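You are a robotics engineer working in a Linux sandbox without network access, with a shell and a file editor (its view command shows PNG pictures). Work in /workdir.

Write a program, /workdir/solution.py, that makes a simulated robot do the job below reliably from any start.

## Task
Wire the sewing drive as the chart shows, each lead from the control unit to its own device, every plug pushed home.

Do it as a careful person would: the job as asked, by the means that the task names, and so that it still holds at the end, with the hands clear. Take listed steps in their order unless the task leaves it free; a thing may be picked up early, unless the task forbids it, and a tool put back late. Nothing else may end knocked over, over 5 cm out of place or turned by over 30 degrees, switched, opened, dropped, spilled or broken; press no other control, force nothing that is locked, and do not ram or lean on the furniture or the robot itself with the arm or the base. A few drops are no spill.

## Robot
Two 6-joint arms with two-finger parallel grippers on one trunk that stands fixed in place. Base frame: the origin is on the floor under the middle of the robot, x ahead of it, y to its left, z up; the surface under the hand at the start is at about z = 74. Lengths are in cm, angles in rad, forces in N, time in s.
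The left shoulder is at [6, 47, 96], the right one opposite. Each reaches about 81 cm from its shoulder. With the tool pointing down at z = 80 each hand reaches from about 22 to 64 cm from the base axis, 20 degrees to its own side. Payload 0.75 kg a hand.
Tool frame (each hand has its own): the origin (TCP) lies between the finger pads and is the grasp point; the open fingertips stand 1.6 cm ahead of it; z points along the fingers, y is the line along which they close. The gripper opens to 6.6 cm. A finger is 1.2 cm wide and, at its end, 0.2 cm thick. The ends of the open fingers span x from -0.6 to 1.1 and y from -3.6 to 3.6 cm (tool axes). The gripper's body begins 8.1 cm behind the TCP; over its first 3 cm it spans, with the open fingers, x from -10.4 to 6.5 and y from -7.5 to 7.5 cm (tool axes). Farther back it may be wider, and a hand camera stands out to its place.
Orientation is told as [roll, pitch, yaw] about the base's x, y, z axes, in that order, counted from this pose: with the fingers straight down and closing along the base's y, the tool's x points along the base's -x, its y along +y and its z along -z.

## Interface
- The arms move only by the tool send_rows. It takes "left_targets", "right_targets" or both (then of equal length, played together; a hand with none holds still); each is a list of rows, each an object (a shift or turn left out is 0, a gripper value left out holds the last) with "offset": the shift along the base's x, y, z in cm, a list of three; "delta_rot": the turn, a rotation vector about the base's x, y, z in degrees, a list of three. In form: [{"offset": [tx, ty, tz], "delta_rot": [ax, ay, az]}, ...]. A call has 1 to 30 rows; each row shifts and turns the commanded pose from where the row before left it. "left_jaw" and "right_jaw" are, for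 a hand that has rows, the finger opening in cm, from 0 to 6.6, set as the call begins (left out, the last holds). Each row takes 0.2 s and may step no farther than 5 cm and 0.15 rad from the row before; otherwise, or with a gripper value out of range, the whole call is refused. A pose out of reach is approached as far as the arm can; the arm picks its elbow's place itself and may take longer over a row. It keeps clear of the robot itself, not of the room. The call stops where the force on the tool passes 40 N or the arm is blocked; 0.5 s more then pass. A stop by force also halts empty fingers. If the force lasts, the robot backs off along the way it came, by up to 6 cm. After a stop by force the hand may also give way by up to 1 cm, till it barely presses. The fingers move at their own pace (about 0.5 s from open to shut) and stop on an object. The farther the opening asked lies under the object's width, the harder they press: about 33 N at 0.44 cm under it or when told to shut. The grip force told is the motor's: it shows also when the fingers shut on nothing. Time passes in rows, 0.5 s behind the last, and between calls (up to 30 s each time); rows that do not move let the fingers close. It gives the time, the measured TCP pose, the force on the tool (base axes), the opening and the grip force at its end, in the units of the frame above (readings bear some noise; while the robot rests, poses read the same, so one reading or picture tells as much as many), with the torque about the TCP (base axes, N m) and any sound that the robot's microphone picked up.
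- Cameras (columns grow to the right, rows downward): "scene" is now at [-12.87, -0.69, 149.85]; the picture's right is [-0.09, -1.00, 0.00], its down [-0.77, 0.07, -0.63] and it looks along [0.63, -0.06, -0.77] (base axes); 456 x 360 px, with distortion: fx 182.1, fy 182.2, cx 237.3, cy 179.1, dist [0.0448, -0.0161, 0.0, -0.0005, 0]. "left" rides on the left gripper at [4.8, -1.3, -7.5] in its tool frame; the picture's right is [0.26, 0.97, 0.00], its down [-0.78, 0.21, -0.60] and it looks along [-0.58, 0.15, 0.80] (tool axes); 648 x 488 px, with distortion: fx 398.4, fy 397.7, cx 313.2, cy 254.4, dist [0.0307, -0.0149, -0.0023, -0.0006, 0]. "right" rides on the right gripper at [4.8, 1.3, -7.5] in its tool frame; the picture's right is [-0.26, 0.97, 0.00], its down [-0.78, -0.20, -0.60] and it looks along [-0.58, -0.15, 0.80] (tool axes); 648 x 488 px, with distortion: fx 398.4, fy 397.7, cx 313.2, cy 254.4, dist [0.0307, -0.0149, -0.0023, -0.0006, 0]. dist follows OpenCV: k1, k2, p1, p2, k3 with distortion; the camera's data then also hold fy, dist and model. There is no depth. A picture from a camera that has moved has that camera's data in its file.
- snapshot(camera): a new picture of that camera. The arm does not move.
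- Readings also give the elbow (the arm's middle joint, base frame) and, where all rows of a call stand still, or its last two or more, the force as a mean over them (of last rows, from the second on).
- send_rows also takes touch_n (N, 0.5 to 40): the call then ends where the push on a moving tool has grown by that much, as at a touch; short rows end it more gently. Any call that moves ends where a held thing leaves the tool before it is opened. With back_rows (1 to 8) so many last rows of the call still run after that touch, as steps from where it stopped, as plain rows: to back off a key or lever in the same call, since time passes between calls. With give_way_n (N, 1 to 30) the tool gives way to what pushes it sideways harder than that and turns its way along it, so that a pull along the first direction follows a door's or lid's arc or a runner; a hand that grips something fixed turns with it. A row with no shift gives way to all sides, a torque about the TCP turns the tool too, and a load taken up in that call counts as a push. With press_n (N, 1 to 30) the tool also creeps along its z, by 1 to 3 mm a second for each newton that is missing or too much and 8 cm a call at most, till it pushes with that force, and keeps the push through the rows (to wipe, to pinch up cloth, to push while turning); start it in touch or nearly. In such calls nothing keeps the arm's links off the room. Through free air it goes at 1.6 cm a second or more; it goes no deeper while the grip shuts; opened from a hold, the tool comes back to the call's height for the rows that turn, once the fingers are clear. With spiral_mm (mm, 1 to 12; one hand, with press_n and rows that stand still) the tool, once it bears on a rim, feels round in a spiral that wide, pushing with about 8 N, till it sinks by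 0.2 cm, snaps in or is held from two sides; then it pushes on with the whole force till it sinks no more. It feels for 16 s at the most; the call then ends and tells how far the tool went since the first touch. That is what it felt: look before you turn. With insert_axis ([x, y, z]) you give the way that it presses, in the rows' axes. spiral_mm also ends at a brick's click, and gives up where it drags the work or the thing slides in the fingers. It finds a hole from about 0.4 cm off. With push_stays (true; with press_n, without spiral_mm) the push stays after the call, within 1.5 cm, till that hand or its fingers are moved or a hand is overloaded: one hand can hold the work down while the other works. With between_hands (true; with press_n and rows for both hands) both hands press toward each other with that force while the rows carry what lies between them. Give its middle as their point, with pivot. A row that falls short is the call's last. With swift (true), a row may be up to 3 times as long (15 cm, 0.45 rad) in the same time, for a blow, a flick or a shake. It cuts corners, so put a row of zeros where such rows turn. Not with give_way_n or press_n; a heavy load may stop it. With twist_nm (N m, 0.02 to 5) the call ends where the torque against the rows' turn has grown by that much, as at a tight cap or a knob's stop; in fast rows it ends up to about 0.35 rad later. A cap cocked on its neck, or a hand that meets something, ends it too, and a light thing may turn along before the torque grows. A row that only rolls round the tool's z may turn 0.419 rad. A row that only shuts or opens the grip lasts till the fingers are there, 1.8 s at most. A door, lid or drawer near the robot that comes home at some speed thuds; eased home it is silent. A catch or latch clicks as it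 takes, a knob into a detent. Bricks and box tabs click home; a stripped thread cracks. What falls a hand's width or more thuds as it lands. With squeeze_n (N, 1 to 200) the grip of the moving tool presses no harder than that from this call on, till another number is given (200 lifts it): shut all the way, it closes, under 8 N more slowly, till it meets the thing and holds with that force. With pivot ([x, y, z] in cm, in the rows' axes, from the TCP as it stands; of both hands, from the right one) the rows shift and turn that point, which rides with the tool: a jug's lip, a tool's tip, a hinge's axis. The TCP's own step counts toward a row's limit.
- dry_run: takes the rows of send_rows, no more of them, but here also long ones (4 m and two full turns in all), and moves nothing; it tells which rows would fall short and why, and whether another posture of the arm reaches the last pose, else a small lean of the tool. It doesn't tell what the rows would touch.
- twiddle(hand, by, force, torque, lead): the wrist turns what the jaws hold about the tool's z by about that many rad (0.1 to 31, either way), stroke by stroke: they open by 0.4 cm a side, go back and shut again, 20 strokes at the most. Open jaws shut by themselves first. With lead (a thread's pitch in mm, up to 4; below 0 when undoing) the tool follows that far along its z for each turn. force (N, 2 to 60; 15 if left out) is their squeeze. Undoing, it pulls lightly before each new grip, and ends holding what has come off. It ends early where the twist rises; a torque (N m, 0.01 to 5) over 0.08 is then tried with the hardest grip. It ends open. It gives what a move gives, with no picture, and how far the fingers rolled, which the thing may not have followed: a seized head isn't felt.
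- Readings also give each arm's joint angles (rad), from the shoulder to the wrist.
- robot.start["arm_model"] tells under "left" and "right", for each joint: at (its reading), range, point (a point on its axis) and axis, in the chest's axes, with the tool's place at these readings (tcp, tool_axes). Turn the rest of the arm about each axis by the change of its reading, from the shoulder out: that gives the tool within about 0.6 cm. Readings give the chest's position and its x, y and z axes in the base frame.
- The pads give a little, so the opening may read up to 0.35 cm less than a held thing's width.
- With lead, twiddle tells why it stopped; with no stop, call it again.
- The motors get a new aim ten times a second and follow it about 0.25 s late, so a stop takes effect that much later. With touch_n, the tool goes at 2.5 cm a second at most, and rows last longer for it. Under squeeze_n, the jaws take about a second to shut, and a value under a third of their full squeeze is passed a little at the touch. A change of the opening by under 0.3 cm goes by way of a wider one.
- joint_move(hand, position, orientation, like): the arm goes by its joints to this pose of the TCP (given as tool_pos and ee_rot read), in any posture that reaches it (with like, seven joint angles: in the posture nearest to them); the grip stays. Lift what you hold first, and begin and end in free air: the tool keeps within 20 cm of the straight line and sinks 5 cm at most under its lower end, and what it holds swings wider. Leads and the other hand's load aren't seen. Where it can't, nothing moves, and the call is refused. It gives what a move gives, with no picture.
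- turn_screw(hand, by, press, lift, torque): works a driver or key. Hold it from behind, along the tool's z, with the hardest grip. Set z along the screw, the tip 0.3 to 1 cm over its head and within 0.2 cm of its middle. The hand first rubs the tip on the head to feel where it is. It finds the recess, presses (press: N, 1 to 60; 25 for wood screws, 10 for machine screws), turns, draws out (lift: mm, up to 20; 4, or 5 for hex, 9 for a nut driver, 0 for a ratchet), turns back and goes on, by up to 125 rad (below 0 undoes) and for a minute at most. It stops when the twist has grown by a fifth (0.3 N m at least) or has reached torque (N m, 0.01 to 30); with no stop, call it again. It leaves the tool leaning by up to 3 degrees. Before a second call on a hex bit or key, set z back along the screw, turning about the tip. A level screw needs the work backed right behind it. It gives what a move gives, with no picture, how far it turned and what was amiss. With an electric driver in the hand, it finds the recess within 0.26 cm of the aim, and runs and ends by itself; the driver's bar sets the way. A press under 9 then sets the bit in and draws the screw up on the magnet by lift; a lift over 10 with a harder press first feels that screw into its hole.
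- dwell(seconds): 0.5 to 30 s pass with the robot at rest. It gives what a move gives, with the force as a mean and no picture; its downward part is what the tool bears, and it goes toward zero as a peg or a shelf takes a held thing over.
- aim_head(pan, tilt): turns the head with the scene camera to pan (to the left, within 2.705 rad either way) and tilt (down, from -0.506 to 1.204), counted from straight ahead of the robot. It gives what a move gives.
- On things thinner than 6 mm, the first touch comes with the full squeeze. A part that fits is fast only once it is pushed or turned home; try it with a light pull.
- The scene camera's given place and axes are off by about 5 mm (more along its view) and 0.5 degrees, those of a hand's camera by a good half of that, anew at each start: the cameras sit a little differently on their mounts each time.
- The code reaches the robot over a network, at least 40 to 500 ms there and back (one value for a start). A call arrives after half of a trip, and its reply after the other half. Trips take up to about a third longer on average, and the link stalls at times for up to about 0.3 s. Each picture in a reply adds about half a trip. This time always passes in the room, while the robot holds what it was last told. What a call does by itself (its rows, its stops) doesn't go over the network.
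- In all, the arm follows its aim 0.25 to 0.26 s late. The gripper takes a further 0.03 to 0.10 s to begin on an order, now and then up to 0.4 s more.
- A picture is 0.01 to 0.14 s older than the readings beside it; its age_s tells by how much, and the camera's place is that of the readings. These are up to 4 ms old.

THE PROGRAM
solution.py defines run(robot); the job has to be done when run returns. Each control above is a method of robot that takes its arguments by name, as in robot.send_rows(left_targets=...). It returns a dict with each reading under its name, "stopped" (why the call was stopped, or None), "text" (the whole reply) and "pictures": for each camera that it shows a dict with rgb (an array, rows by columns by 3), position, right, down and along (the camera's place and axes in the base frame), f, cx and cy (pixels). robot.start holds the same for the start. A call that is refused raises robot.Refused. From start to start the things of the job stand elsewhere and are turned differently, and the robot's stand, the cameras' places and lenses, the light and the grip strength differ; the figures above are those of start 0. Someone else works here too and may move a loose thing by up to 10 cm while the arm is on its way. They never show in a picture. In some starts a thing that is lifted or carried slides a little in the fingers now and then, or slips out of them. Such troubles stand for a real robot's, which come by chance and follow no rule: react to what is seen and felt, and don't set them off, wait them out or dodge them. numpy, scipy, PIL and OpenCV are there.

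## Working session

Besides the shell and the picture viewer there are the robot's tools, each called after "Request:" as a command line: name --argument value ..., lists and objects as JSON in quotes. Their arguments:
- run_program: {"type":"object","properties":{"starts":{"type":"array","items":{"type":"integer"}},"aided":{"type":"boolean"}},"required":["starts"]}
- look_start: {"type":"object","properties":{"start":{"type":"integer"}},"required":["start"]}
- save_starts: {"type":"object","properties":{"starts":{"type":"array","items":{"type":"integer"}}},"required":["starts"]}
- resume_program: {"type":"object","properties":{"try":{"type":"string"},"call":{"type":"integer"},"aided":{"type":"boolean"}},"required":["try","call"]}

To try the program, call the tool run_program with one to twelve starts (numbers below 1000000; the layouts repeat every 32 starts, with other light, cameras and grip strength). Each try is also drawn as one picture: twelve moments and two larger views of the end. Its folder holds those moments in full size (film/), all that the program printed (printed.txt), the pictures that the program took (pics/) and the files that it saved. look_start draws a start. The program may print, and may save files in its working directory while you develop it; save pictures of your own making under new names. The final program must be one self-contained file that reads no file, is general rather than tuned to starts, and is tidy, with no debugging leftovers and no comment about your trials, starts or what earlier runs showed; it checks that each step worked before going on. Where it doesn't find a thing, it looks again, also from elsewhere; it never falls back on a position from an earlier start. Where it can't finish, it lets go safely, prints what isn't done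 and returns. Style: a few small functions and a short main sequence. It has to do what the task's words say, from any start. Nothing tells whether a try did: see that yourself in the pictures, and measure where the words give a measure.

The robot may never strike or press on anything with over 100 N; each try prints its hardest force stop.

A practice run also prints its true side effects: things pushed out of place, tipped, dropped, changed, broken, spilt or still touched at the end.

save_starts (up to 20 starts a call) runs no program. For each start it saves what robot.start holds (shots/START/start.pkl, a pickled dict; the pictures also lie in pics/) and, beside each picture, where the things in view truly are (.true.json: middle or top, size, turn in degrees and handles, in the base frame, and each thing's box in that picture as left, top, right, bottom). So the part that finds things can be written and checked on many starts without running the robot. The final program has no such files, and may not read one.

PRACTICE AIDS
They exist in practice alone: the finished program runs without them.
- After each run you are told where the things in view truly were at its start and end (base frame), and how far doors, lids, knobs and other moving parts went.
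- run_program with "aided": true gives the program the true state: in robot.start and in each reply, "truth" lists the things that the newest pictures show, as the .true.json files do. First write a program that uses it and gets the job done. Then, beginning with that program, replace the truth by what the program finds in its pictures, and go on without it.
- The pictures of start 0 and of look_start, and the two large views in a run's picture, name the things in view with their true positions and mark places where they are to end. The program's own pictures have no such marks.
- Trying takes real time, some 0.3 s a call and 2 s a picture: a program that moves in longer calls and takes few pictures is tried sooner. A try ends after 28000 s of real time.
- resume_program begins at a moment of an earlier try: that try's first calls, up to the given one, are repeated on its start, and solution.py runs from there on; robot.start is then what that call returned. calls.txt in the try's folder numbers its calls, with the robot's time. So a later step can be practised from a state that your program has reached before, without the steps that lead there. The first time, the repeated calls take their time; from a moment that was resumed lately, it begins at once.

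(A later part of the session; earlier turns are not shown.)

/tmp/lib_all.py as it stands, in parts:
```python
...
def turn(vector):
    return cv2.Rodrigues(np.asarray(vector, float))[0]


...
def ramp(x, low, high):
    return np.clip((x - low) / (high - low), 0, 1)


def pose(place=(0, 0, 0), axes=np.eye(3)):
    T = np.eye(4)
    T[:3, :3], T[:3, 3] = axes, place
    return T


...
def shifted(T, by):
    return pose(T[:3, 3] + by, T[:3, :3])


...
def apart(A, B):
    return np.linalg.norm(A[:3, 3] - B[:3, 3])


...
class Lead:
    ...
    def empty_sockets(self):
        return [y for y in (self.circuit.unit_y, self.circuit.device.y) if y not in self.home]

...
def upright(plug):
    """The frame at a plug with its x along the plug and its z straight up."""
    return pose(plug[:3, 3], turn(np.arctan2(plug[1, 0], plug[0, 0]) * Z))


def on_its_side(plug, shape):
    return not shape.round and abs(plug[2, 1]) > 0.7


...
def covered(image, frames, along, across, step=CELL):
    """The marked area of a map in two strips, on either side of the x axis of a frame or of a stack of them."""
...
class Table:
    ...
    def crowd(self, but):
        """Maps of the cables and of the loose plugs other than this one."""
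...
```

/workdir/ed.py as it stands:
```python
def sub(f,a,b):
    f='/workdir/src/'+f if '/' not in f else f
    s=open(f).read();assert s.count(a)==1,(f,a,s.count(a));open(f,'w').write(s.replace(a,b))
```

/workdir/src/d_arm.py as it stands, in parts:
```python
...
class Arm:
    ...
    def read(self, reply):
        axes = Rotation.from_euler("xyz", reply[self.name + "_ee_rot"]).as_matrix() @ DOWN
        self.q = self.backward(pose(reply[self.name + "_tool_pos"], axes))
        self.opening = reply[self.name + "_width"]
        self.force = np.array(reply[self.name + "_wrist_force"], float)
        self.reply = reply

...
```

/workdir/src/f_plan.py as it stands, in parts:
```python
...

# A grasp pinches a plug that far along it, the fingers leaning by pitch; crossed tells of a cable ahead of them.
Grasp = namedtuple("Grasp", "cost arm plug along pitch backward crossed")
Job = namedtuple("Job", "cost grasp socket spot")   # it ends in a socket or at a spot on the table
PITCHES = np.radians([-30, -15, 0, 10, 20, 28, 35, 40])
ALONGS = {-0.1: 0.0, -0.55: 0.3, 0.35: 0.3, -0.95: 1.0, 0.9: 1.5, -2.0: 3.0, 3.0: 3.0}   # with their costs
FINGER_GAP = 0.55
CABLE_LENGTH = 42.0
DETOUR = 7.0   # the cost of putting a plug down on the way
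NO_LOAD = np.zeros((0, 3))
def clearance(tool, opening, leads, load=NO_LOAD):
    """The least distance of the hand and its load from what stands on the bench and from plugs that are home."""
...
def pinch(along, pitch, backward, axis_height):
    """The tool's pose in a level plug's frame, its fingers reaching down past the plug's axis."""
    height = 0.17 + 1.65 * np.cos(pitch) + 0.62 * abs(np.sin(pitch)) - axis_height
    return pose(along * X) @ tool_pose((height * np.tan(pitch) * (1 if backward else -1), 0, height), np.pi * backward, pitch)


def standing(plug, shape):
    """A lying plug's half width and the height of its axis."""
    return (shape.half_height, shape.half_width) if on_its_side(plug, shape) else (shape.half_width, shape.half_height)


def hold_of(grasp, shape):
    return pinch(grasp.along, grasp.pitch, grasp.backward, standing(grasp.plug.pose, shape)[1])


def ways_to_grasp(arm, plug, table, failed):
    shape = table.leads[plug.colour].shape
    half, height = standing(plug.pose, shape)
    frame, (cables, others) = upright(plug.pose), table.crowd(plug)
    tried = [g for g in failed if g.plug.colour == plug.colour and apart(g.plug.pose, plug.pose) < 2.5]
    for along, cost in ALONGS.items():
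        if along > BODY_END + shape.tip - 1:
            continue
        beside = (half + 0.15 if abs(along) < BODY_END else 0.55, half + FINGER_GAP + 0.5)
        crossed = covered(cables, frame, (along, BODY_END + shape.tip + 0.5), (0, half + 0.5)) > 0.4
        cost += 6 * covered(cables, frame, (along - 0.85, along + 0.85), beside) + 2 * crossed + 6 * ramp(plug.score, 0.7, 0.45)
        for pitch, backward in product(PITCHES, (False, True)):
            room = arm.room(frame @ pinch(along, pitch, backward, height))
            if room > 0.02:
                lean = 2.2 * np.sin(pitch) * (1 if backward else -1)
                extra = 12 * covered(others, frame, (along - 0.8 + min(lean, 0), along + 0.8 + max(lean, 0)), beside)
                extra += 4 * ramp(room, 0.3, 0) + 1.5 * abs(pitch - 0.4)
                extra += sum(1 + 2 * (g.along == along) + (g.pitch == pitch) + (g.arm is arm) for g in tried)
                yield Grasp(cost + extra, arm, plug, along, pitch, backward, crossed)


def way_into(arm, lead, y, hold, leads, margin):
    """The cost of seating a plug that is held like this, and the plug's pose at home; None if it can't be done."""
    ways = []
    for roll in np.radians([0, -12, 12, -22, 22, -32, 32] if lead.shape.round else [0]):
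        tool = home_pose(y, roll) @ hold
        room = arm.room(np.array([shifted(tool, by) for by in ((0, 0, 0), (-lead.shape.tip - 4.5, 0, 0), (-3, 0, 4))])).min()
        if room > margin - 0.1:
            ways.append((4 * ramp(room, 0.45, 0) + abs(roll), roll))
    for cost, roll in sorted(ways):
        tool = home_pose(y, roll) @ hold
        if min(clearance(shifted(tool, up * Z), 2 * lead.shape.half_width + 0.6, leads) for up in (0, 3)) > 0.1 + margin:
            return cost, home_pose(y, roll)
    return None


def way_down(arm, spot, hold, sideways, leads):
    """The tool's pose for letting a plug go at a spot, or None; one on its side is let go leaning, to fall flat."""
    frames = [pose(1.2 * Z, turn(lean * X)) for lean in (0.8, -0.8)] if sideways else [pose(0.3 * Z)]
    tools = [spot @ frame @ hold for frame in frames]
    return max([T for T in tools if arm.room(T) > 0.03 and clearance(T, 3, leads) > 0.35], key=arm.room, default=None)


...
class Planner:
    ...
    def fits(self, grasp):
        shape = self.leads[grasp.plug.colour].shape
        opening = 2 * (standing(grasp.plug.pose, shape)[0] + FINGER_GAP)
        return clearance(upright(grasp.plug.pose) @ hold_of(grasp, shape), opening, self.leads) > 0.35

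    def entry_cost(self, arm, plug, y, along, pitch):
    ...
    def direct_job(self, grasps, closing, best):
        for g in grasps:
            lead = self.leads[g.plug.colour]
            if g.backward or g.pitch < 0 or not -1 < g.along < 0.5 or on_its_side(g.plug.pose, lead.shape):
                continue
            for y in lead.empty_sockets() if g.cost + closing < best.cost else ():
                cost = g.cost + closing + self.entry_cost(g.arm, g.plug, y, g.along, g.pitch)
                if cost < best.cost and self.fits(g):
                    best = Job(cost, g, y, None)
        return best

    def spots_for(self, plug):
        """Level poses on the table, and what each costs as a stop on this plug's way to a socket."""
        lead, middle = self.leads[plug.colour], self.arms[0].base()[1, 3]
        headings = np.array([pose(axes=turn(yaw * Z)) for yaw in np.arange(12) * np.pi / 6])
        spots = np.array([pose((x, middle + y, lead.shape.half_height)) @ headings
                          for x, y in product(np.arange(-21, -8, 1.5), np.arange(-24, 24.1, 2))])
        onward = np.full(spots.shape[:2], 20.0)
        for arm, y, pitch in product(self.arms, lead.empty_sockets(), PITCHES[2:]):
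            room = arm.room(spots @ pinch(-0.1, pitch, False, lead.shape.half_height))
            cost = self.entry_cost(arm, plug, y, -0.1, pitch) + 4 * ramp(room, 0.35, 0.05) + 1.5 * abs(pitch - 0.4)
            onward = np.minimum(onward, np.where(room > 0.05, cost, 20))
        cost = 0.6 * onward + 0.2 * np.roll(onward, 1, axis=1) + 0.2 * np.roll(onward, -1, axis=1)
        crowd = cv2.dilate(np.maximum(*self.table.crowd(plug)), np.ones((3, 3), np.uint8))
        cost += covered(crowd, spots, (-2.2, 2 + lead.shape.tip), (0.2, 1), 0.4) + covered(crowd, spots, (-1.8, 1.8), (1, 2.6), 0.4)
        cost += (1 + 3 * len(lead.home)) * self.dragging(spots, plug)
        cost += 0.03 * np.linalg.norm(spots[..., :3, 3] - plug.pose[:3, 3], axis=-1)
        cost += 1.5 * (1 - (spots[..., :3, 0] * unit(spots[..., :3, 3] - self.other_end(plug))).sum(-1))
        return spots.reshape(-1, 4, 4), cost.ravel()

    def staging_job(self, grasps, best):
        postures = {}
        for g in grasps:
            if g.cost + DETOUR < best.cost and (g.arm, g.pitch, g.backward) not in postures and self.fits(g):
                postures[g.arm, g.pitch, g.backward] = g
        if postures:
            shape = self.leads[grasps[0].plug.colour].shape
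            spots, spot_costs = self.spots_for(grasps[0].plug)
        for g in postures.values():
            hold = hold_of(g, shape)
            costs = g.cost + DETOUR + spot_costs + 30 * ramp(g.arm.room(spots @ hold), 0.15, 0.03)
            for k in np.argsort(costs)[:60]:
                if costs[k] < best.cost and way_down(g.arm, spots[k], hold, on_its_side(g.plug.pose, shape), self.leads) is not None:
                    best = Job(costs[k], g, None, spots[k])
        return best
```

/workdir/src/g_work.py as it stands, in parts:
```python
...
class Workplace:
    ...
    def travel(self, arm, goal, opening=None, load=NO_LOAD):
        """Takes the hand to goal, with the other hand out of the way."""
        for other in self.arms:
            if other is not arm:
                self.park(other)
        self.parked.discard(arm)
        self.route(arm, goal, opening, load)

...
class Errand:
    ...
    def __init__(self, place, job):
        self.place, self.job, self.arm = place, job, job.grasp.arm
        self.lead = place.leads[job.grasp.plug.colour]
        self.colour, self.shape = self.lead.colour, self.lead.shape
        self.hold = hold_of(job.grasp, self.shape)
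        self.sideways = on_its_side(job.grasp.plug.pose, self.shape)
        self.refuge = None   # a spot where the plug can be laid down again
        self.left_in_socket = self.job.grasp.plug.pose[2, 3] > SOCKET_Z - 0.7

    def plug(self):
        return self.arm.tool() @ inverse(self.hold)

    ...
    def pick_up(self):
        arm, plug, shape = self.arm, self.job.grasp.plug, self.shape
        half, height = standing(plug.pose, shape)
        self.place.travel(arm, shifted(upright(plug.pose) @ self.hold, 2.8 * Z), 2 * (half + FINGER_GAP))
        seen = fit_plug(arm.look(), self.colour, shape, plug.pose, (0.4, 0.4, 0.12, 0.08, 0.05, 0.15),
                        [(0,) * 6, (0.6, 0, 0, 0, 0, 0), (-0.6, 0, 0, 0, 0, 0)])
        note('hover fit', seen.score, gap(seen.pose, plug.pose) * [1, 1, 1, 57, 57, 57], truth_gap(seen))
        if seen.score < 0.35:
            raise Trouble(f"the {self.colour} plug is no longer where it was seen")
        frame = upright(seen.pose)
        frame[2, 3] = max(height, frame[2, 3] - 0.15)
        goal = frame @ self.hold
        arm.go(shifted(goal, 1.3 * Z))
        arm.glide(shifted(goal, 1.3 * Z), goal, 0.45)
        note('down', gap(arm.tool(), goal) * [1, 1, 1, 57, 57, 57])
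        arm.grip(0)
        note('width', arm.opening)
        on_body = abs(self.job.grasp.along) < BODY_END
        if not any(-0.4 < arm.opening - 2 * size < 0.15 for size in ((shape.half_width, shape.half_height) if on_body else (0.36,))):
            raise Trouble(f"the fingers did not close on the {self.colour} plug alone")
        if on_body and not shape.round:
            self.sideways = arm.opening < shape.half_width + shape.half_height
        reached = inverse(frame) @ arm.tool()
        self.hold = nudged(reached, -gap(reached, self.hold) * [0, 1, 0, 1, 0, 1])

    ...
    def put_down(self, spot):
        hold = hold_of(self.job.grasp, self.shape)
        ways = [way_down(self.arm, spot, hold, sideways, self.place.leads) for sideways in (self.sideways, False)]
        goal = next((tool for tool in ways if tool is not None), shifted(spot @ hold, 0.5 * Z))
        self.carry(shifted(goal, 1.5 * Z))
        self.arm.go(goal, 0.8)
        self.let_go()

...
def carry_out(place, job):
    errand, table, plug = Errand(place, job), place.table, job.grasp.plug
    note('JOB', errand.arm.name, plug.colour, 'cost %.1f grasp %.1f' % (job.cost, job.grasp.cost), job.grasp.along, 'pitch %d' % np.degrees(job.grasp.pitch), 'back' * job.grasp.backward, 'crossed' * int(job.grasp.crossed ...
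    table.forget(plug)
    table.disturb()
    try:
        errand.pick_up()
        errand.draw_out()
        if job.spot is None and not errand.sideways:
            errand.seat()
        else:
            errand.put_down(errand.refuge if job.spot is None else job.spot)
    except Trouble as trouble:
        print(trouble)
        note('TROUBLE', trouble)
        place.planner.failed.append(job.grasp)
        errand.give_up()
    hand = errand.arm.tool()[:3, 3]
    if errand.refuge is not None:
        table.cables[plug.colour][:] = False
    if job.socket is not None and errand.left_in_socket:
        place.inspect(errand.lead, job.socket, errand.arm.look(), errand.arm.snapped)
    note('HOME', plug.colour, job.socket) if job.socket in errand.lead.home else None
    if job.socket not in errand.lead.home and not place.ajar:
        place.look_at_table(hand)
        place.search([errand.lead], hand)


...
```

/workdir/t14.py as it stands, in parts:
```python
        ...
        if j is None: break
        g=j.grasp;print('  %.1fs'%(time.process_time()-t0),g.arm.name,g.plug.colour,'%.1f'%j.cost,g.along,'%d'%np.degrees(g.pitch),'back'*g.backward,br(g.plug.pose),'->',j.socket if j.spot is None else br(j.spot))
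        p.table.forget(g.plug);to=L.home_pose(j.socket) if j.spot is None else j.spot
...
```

```bash
cd /workdir; python3 - <<'E'
from ed import sub
sub('f_plan.py','''# A grasp pinches a plug that far along it, the fingers leaning by pitch; crossed tells of a cable ahead of them.
Grasp = namedtuple("Grasp", "cost arm plug along pitch backward crossed")
''','''# A grasp pinches a plug that far along it; hold is the tool's pose in the plug's upright frame.
# A plain grasp serves for plugging in; crossed tells of a cable over the plug ahead of the fingers.
Grasp = namedtuple("Grasp", "cost arm plug along pitch posture hold opening plain crossed")
''')
sub('f_plan.py','-2.0: 3.0, 3.0: 3.0}','-2.35: 3.0, 3.0: 3.0}')
sub('f_plan.py','''FINGER_GAP = 0.55
''','''FINGER_GAP = 0.55
THIN = 0.35   # half the width of a plug's boot or tip
''')
s=open('src/f_plan.py').read()
a=s.index('def hold_of(');b=s.index('def way_into(')
s=s[:a]+'''def ways_to_grasp(arm, plug, table, failed):
    """Grasps on the body, boot or tip; next to the drive also ones with the hand leaning away from it."""
    shape = table.leads[plug.colour].shape
    half, height = standing(plug.pose, shape)
    frame, (cables, others) = upright(plug.pose), table.crowd(plug)
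    tried = [g for g in failed if g.plug.colour == plug.colour and apart(g.plug.pose, plug.pose) < 2.5]
    leans = np.sign(frame[0, 1]) * np.array([0, 0.22, 0.44] if frame[0, 3] > -7 else [0])
    for along, lean in product([a for a in ALONGS if a < BODY_END + shape.tip - 1], leans):
        inner = half if abs(along) < BODY_END else THIN
        reach = height - (inner + FINGER_GAP + 0.1) * abs(np.sin(lean))
        beside = (inner + 0.15, inner + FINGER_GAP + 0.5)
        crossed = covered(cables, frame, (along, BODY_END + shape.tip + 0.5), (0, half + 0.5)) > 0.4
        cost = ALONGS[along] + 6 * covered(cables, frame, (along - 0.85, along + 0.85), beside) + 2 * crossed
        cost += 6 * ramp(plug.score, 0.7, 0.45) + 6 * abs(lean)
        for pitch, backward in product(PITCHES, (False, True)) if reach > 0.3 else ():
            hold = pose(axes=turn(lean * X)) @ pinch(along, pitch, backward, reach)
            room, overhang = arm.room(frame @ hold), 2.2 * np.sin(pitch) * (1 if backward else -1)
            if room > 0.02 and (along > -BODY_END or overhang < 0.1):
                extra = 12 * covered(others, frame, (along - 0.8 + min(overhang, 0), along + 0.8 + max(overhang, 0)), beside)
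                extra += 4 * ramp(room, 0.3, 0) + 1.5 * abs(pitch - 0.4)
                extra += sum(1 + 2 * (g.along == along) + (g.pitch == pitch) + (g.arm is arm) for g in tried)
                plain = not (backward or lean or on_its_side(plug.pose, shape)) and pitch >= 0 and -1 < along < 0.5
                yield Grasp(cost + extra, arm, plug, along, pitch, (arm.name, pitch, backward, lean),
                            hold, 2 * (inner + FINGER_GAP), plain, crossed)


'''+s[b:]
open('src/f_plan.py','w').write(s)
sub('f_plan.py','''        shape = self.leads[grasp.plug.colour].shape
        opening = 2 * (standing(grasp.plug.pose, shape)[0] + FINGER_GAP)
        return clearance(upright(grasp.plug.pose) @ hold_of(grasp, shape), opening, self.leads) > 0.35
''','''        return clearance(upright(grasp.plug.pose) @ grasp.hold, grasp.opening, self.leads) > (0.35 if grasp.plain else 0.2)
''')
sub('f_plan.py','''            lead = self.leads[g.plug.colour]
            if g.backward or g.pitch < 0 or not -1 < g.along < 0.5 or on_its_side(g.plug.pose, lead.shape):
                continue
            for y in lead.empty_sockets() if g.cost + closing < best.cost else ():''','''            for y in self.leads[g.plug.colour].empty_sockets() if g.plain and g.cost + closing < best.cost else ():''')
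sub('f_plan.py','''(g.arm, g.pitch, g.backward) not in postures and self.fits(g):
                postures[g.arm, g.pitch, g.backward] = g''','''g.posture not in postures and self.fits(g):
                postures[g.posture] = g''')
sub('f_plan.py','''            hold = hold_of(g, shape)
            costs = g.cost + DETOUR + spot_costs + 30 * ramp(g.arm.room(spots @ hold), 0.15, 0.03)''','''            costs = g.cost + DETOUR + spot_costs + 30 * ramp(g.arm.room(spots @ g.hold), 0.15, 0.03)''')
sub('f_plan.py','way_down(g.arm, spots[k], hold,','way_down(g.arm, spots[k], g.hold,')
sub('f_plan.py','''        cost += 0.03 * np''','''        cost += np.maximum(TABLE_EDGE_X + 6 - spots[..., 0, 3] - (BODY_END + lead.shape.tip) * spots[..., 0, 0], 0)
        cost += 0.03 * np''')
sub('g_work.py','self.hold = hold_of(job.grasp, self.shape)','self.hold = job.grasp.hold')
sub('g_work.py','''        hold = hold_of(self.job.grasp, self.shape)
''','''        hold = self.job.grasp.hold
''')
sub('g_work.py','''        half, height = standing(plug.pose, shape)
        self.place.travel(arm, shifted(upright(plug.pose) @ self.hold, 2.8 * Z), 2 * (half + FINGER_GAP))''','''        self.place.travel(arm, shifted(upright(plug.pose) @ self.hold, 2.8 * Z), self.job.grasp.opening)''')
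sub('g_work.py','max(height, frame[2, 3] - 0.15)','max(standing(plug.pose, shape)[1], frame[2, 3] - 0.15)')
sub('g_work.py','if on_body else (0.36,)','if on_body else (THIN,)')
sub('g_work.py',"'back' * job.grasp.backward,","'back' * job.grasp.posture[2], 'lean %.1f' % job.grasp.posture[3],")
sub('/workdir/t14.py',"'back'*g.backward","'back'*g.posture[2],g.posture[3]")
E
python3 t14.py 0 1 4 9 12 7 8 13| cut -c1-120
```

```text
START 0 [47.5 -7.  74. ]
  1.4s right yellow 12.6 -0.1 28  0.0 (-11 -29 yaw -98) -> 8.4
  1.8s right red 15.0 -0.1 28  -0.0 (-22 -23 yaw 116) -> 4.2
  1.4s right white 15.3 -0.1 10  -0.0 (-10 0 yaw 52) -> -8.4
  1.4s right blue 13.9 -0.1 28 back 0.0 (-5 12 yaw -122) -> (-18 3 yaw 180)
  1.0s right blue 6.1 -0.1 20  -0.0 (-18 3 yaw 180) -> 0.0
  1.5s right yellow 12.9 -0.1 20 back 0.0 (-7 -29 yaw -98) -> (-18 5 yaw -150)
  0.3s right white 0.9 -0.1 10  -0.0 (-7 -2 yaw 52) -> -39.5
  1.4s left yellow 6.6 -0.1 20  0.0 (-18 5 yaw -150) -> 37.0
  1.7s right red 11.4 -0.1 20  -0.0 (-19 -21 yaw 115) -> (-20 7 yaw 180)
  1.3s left red 4.8 -0.1 10  -0.0 (-20 7 yaw 180) -> 22.5
  1.6s left green 10.6 -0.1 35  -0.0 (-16 45 yaw 100) -> -4.2
  1.2s left green 8.9 -0.1 10  -0.0 (-15 31 yaw 110) -> (-16 13 yaw 90)
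  0.7s right green 0.6 -0.1 20  -0.0 (-16 13 yaw 90) -> -30.5
  left ['the blue lead is not in the panel socket of the device']
START 1 [47.5  3.  74. ]
  0.8s left red 16.1 -0.1 0  -0.0 (-17 -8 yaw 73) -> 22.5
  0.6s left blue 13.4 -0.95 28  0.0 (-10 14 yaw -96) -> 0.0
  2.8s right red 13.4 -0.1 20  -0.0 (-11 -8 yaw 94) -> (-16 -7 yaw -90)
  0.5s left red 8.4 -0.1 20  0.0 (-16 -7 yaw -90) -> 4.2
  2.2s left blue 9.3 -0.1 20  0.0 (-13 14 yaw -99) -> (-18 -3 yaw 180)
  0.2s right blue 1.9 -0.1 10  -0.0 (-18 -3 yaw 180) -> -20.0
  1.5s right yellow 8.5 -0.1 35  0.0 (-6 -35 yaw -67) -> 8.4
  2.0s right yellow 13.8 -2.35 0  0.22 (-2 -30 yaw -91) -> (-12 -5 yaw -90)
  0.4s left yellow 1.1 -0.1 20  0.0 (-12 -5 yaw -90) -> 37.0
  1.2s right white 3.1 -0.1 28  -0.0 (-16 2 yaw 92) -> -8.4
  0.3s right white 0.7 -0.1 28  -0.0 (-12 2 yaw 92) -> -39.5
  0.8s left green 6.9 -0.1 28  -0.0 (-11 44 yaw 73) -> -4.2
  1.0s left green 9.1 -0.1 10  -0.0 (-6 34 yaw 96) -> (-18 -1 yaw 150)
  0.3s right green 0.5 -0.1 20  -0.0 (-18 -1 yaw 150) -> -30.5
  left []
START 4 [52.5  8.  74. ]
  1.0s left blue 11.0 -0.1 35  0.0 (-13 20 yaw -72) -> 0.0
  3.6s right red 15.6 -0.1 28  -0.0 (-7 -10 yaw 79) -> (-12 2 yaw 59)
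  0.6s left red 7.7 -0.1 20  -0.0 (-12 2 yaw 59) -> 4.2
  2.7s left red 12.6 -0.1 28 back -0.0 (-11 -10 yaw 83) -> (-14 -4 yaw -150)
  0.4s left red 6.7 -0.1 0  0.0 (-14 -4 yaw -150) -> 22.5
  2.2s left green 10.3 -0.1 20  -0.0 (-6 48 yaw 103) -> -4.2
  2.3s left blue 10.7 -0.1 35  0.0 (-10 21 yaw -72) -> (-14 -20 yaw -59)
  0.2s right blue 2.5 -0.1 20  0.0 (-14 -20 yaw -59) -> -20.0
  1.9s left green 9.6 -0.1 20 back -0.0 (-7 33 yaw 98) -> (-16 -12 yaw 180)
  0.2s right green 0.5 -0.1 10  -0.0 (-16 -12 yaw 180) -> -30.5
  2.4s right yellow 16.0 -0.1 20  0.0 (-8 -42 yaw -68) -> (-14 -4 yaw 59)
  1.0s left yellow 7.3 -0.1 0  -0.0 (-14 -4 yaw 59) -> 8.4
  1.7s right yellow 10.1 -0.1 28  0.22 (-4 -30 yaw -93) -> (-20 -14 yaw -90)
  0.3s left yellow 0.6 -0.1 20  0.0 (-20 -14 yaw -90) -> 37.0
  0.9s left white 4.8 -0.1 35  -0.0 (-20 0 yaw 59) -> -8.4
  0.3s right white 1.0 -0.1 28  -0.0 (-16 -2 yaw 59) -> -39.5
  left []
START 9 [ 47.5 -12.   74. ]
  2.0s right yellow 28.0 -0.1 28  0.0 (-6 -26 yaw -64) -> 8.4
  2.3s left blue 28.1 -0.1 20  0.0 (-8 20 yaw -77) -> (-18 12 yaw 180)
  0.7s right blue 20.4 -0.1 10  -0.0 (-18 12 yaw 180) -> 0.0
  1.7s left blue 25.3 -0.1 20  0.0 (-5 21 yaw -77) -> (-20 14 yaw 150)
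  1.0s right blue 21.0 -0.1 0  -0.0 (-20 14 yaw 150) -> -20.0
  1.3s right yellow 21.0 -0.1 20  0.22 (-3 -25 yaw -64) -> (-9 20 yaw 59)
  0.5s right white 11.3 -0.1 10  -0.0 (-9 5 yaw 68) -> -8.4
  0.8s left yellow 11.0 -0.1 20  -0.0 (-9 20 yaw 59) -> 37.0
  0.7s right red 9.3 -0.1 10  -0.0 (-10 -9 yaw 67) -> 4.2
  1.2s right green 9.0 -0.1 40  -0.0 (-21 25 yaw 126) -> -4.2
  1.3s right white 9.5 -0.1 10  -0.22 (-5 3 yaw 68) -> (-10 2 yaw 119)
  0.3s right white 0.6 -0.1 20  -0.0 (-10 2 yaw 119) -> -39.5
  0.5s right red 8.7 -0.1 0  -0.0 (-13 -7 yaw 67) -> (-20 14 yaw 180)
  0.4s left red 0.1 -0.1 20  -0.0 (-20 14 yaw 180) -> 22.5
  0.4s left green 8.7 -0.1 0 back -0.0 (-18 28 yaw 126) -> (-20 14 yaw 119)
  0.3s right green 0.6 -0.1 20  -0.0 (-20 14 yaw 119) -> -30.5
  left []
START 12 [47.5 -2.  74. ]
  1.5s left green 19.6 -0.1 28  -0.0 (-15 31 yaw 90) -> -4.2
  1.0s left blue 19.7 -0.1 40  0.0 (-3 21 yaw -63) -> 0.0
  1.8s right red 20.2 -0.1 40  -0.0 (-19 -19 yaw 111) -> 4.2
  1.9s right yellow 20.3 -0.1 28  0.0 (-9 -34 yaw -68) -> 8.4
  2.1s right yellow 22.7 -0.1 20 back 0.0 (-5 -29 yaw -95) -> (-16 2 yaw -150)
  0.9s right white 3.3 -0.1 10  -0.0 (-16 -3 yaw 64) -> -8.4
  0.2s right white 0.9 -0.1 10  -0.0 (-12 -5 yaw 64) -> -39.5
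  1.7s left blue 8.6 -0.1 10  0.0 (-7 20 yaw -63) -> (-20 4 yaw 150)
  0.6s right blue 0.6 -0.1 10  -0.0 (-20 4 yaw 150) -> -20.0
  1.0s right red 8.3 -0.1 20 back -0.0 (-23 -21 yaw 112) -> (-20 6 yaw 180)
  0.5s left red 0.3 -0.1 10  -0.0 (-20 6 yaw 180) -> 22.5
  0.6s left green 8.6 -0.1 20 back -0.0 (-11 31 yaw 90) -> (-20 4 yaw 119)
  0.5s left yellow 0.5 -0.1 20  0.0 (-16 2 yaw -150) -> 37.0
  0.2s right green 0.5 -0.1 20  -0.0 (-20 4 yaw 119) -> -30.5
  left []
START 7 [46.7 -0.1 74. ]
  0.8s left blue 11.7 -0.1 40  0.0 (-7 26 yaw -65) -> 0.0
  1.7s right yellow 13.5 -0.1 35  0.0 (-7 -26 yaw -52) -> 8.4
  1.7s left blue 16.0 -0.1 10  0.0 (-3 27 yaw -65) -> (-18 0 yaw 180)
  0.8s right blue 9.3 -0.1 10  -0.0 (-18 0 yaw 180) -> -20.0
  1.4s right yellow 13.9 -0.1 28  0.22 (-4 -23 yaw -52) -> (-14 -6 yaw -90)
  0.4s right white 3.1 -0.1 20  -0.0 (-16 8 yaw 99) -> -8.4
  0.3s right white 0.7 -0.1 28  -0.0 (-13 9 yaw 95) -> -39.5
  0.2s left yellow 0.5 -0.1 20  0.0 (-14 -6 yaw -90) -> 37.0
  1.1s right red 6.2 -0.1 40  -0.0 (-22 -16 yaw 118) -> 4.2
  1.1s right red 8.1 -0.1 20  -0.0 (-19 -14 yaw 118) -> (-20 -2 yaw -150)
  0.2s left red 0.6 -0.1 0  0.0 (-20 -2 yaw -150) -> 22.5
  0.7s left green 8.8 -0.1 35  -0.0 (-14 46 yaw 85) -> -4.2
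  0.6s left green 8.6 -0.1 20  -0.0 (-8 33 yaw 100) -> (-18 2 yaw 150)
  0.3s right green 0.5 -0.1 20  -0.0 (-18 2 yaw 150) -> -30.5
  left []
START 8 [52.5  3.  74. ]
  0.8s left blue 19.4 -0.1 35  0.0 (-6 12 yaw -90) -> 0.0
  3.3s right yellow 23.3 -0.1 28  0.0 (-6 -21 yaw -56) -> (-12 7 yaw 59)
  1.0s left yellow 14.9 -0.1 20  -0.0 (-12 7 yaw 59) -> 8.4
  2.1s right yellow 20.2 -0.1 20 back 0.0 (-10 -23 yaw -56) -> (-18 -1 yaw -150)
  1.3s right white 14.4 -0.1 40  -0.0 (-24 13 yaw 106) -> -8.4
  1.4s left yellow 14.5 -0.1 0  0.0 (-18 -1 yaw -150) -> 37.0
  2.1s left white 16.8 -0.1 0  -0.0 (-20 14 yaw 106) -> (-20 -5 yaw 150)
  1.2s right white 10.7 -0.1 28  -0.0 (-20 -5 yaw 150) -> -39.5
  1.9s right red 14.0 -0.1 20  -0.0 (-10 -9 yaw 84) -> (-14 3 yaw 59)
  0.9s left red 6.3 -0.1 10  -0.0 (-14 3 yaw 59) -> 22.5
  1.5s right red 11.1 -0.1 20  -0.0 (-14 -9 yaw 83) -> (-20 -9 yaw -90)
  0.5s left red 5.0 -0.1 28  0.0 (-20 -9 yaw -90) -> 4.2
  1.3s left green 8.7 -0.1 35  -0.0 (-10 48 yaw 110) -> -4.2
  1.4s left green 9.0 -0.1 20 back -0.0 (-11 33 yaw 103) -> (-16 -5 yaw 180)
  0.3s right green 0.8 -0.1 0  -0.0 (-16 -5 yaw 180) -> -30.5
  0.8s left blue 10.2 -0.1 10  0.22 (-2 14 yaw -99) -> (-18 -7 yaw 180)
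  0.2s right blue 0.3 -0.1 10  -0.0 (-18 -7 yaw 180) -> -20.0
  left []
START 13 [47.5  3.  74. ]
  0.7s left blue 24.3 -0.1 10  0.0 (-10 15 yaw -52) -> 0.0
  1.3s left blue 26.7 -0.1 10  0.0 (-7 18 yaw -52) -> (-18 -3 yaw 180)
  1.3s right yellow 19.9 -0.1 35  0.0 (-11 -32 yaw -105) -> 8.4
  1.3s right yellow 21.0 -0.1 10  0.0 (-13 -28 yaw -108) -> (-16 -9 yaw -90)
  0.7s right white 13.2 -0.1 28  -0.0 (-15 5 yaw 111) -> -8.4
  0.8s left yellow 11.7 -0.1 20  0.0 (-16 -9 yaw -90) -> 37.0
  0.9s right blue 17.3 -0.1 10  -0.0 (-18 -3 yaw 180) -> -20.0
  0.8s right white 17.4 -0.1 40  -0.0 (-11 6 yaw 111) -> -39.5
  1.6s right red 10.9 -0.1 20  -0.0 (-7 -9 yaw 63) -> (-9 5 yaw 59)
  0.4s left red 3.1 -0.1 20  -0.0 (-9 5 yaw 59) -> 4.2
  1.0s right red 8.2 -0.1 10  -0.0 (-11 -8 yaw 63) -> (-16 -3 yaw -150)
  0.2s left red 0.6 -0.1 0  0.0 (-16 -3 yaw -150) -> 22.5
  0.7s left green 8.8 -0.1 28  -0.0 (-15 48 yaw 115) -> -4.2
  0.6s left green 9.0 -0.1 10  -0.0 (-14 32 yaw 109) -> (-18 -1 yaw 150)
  0.3s right green 0.5 -0.1 20  -0.0 (-18 -1 yaw 150) -> -30.5
  left []
```

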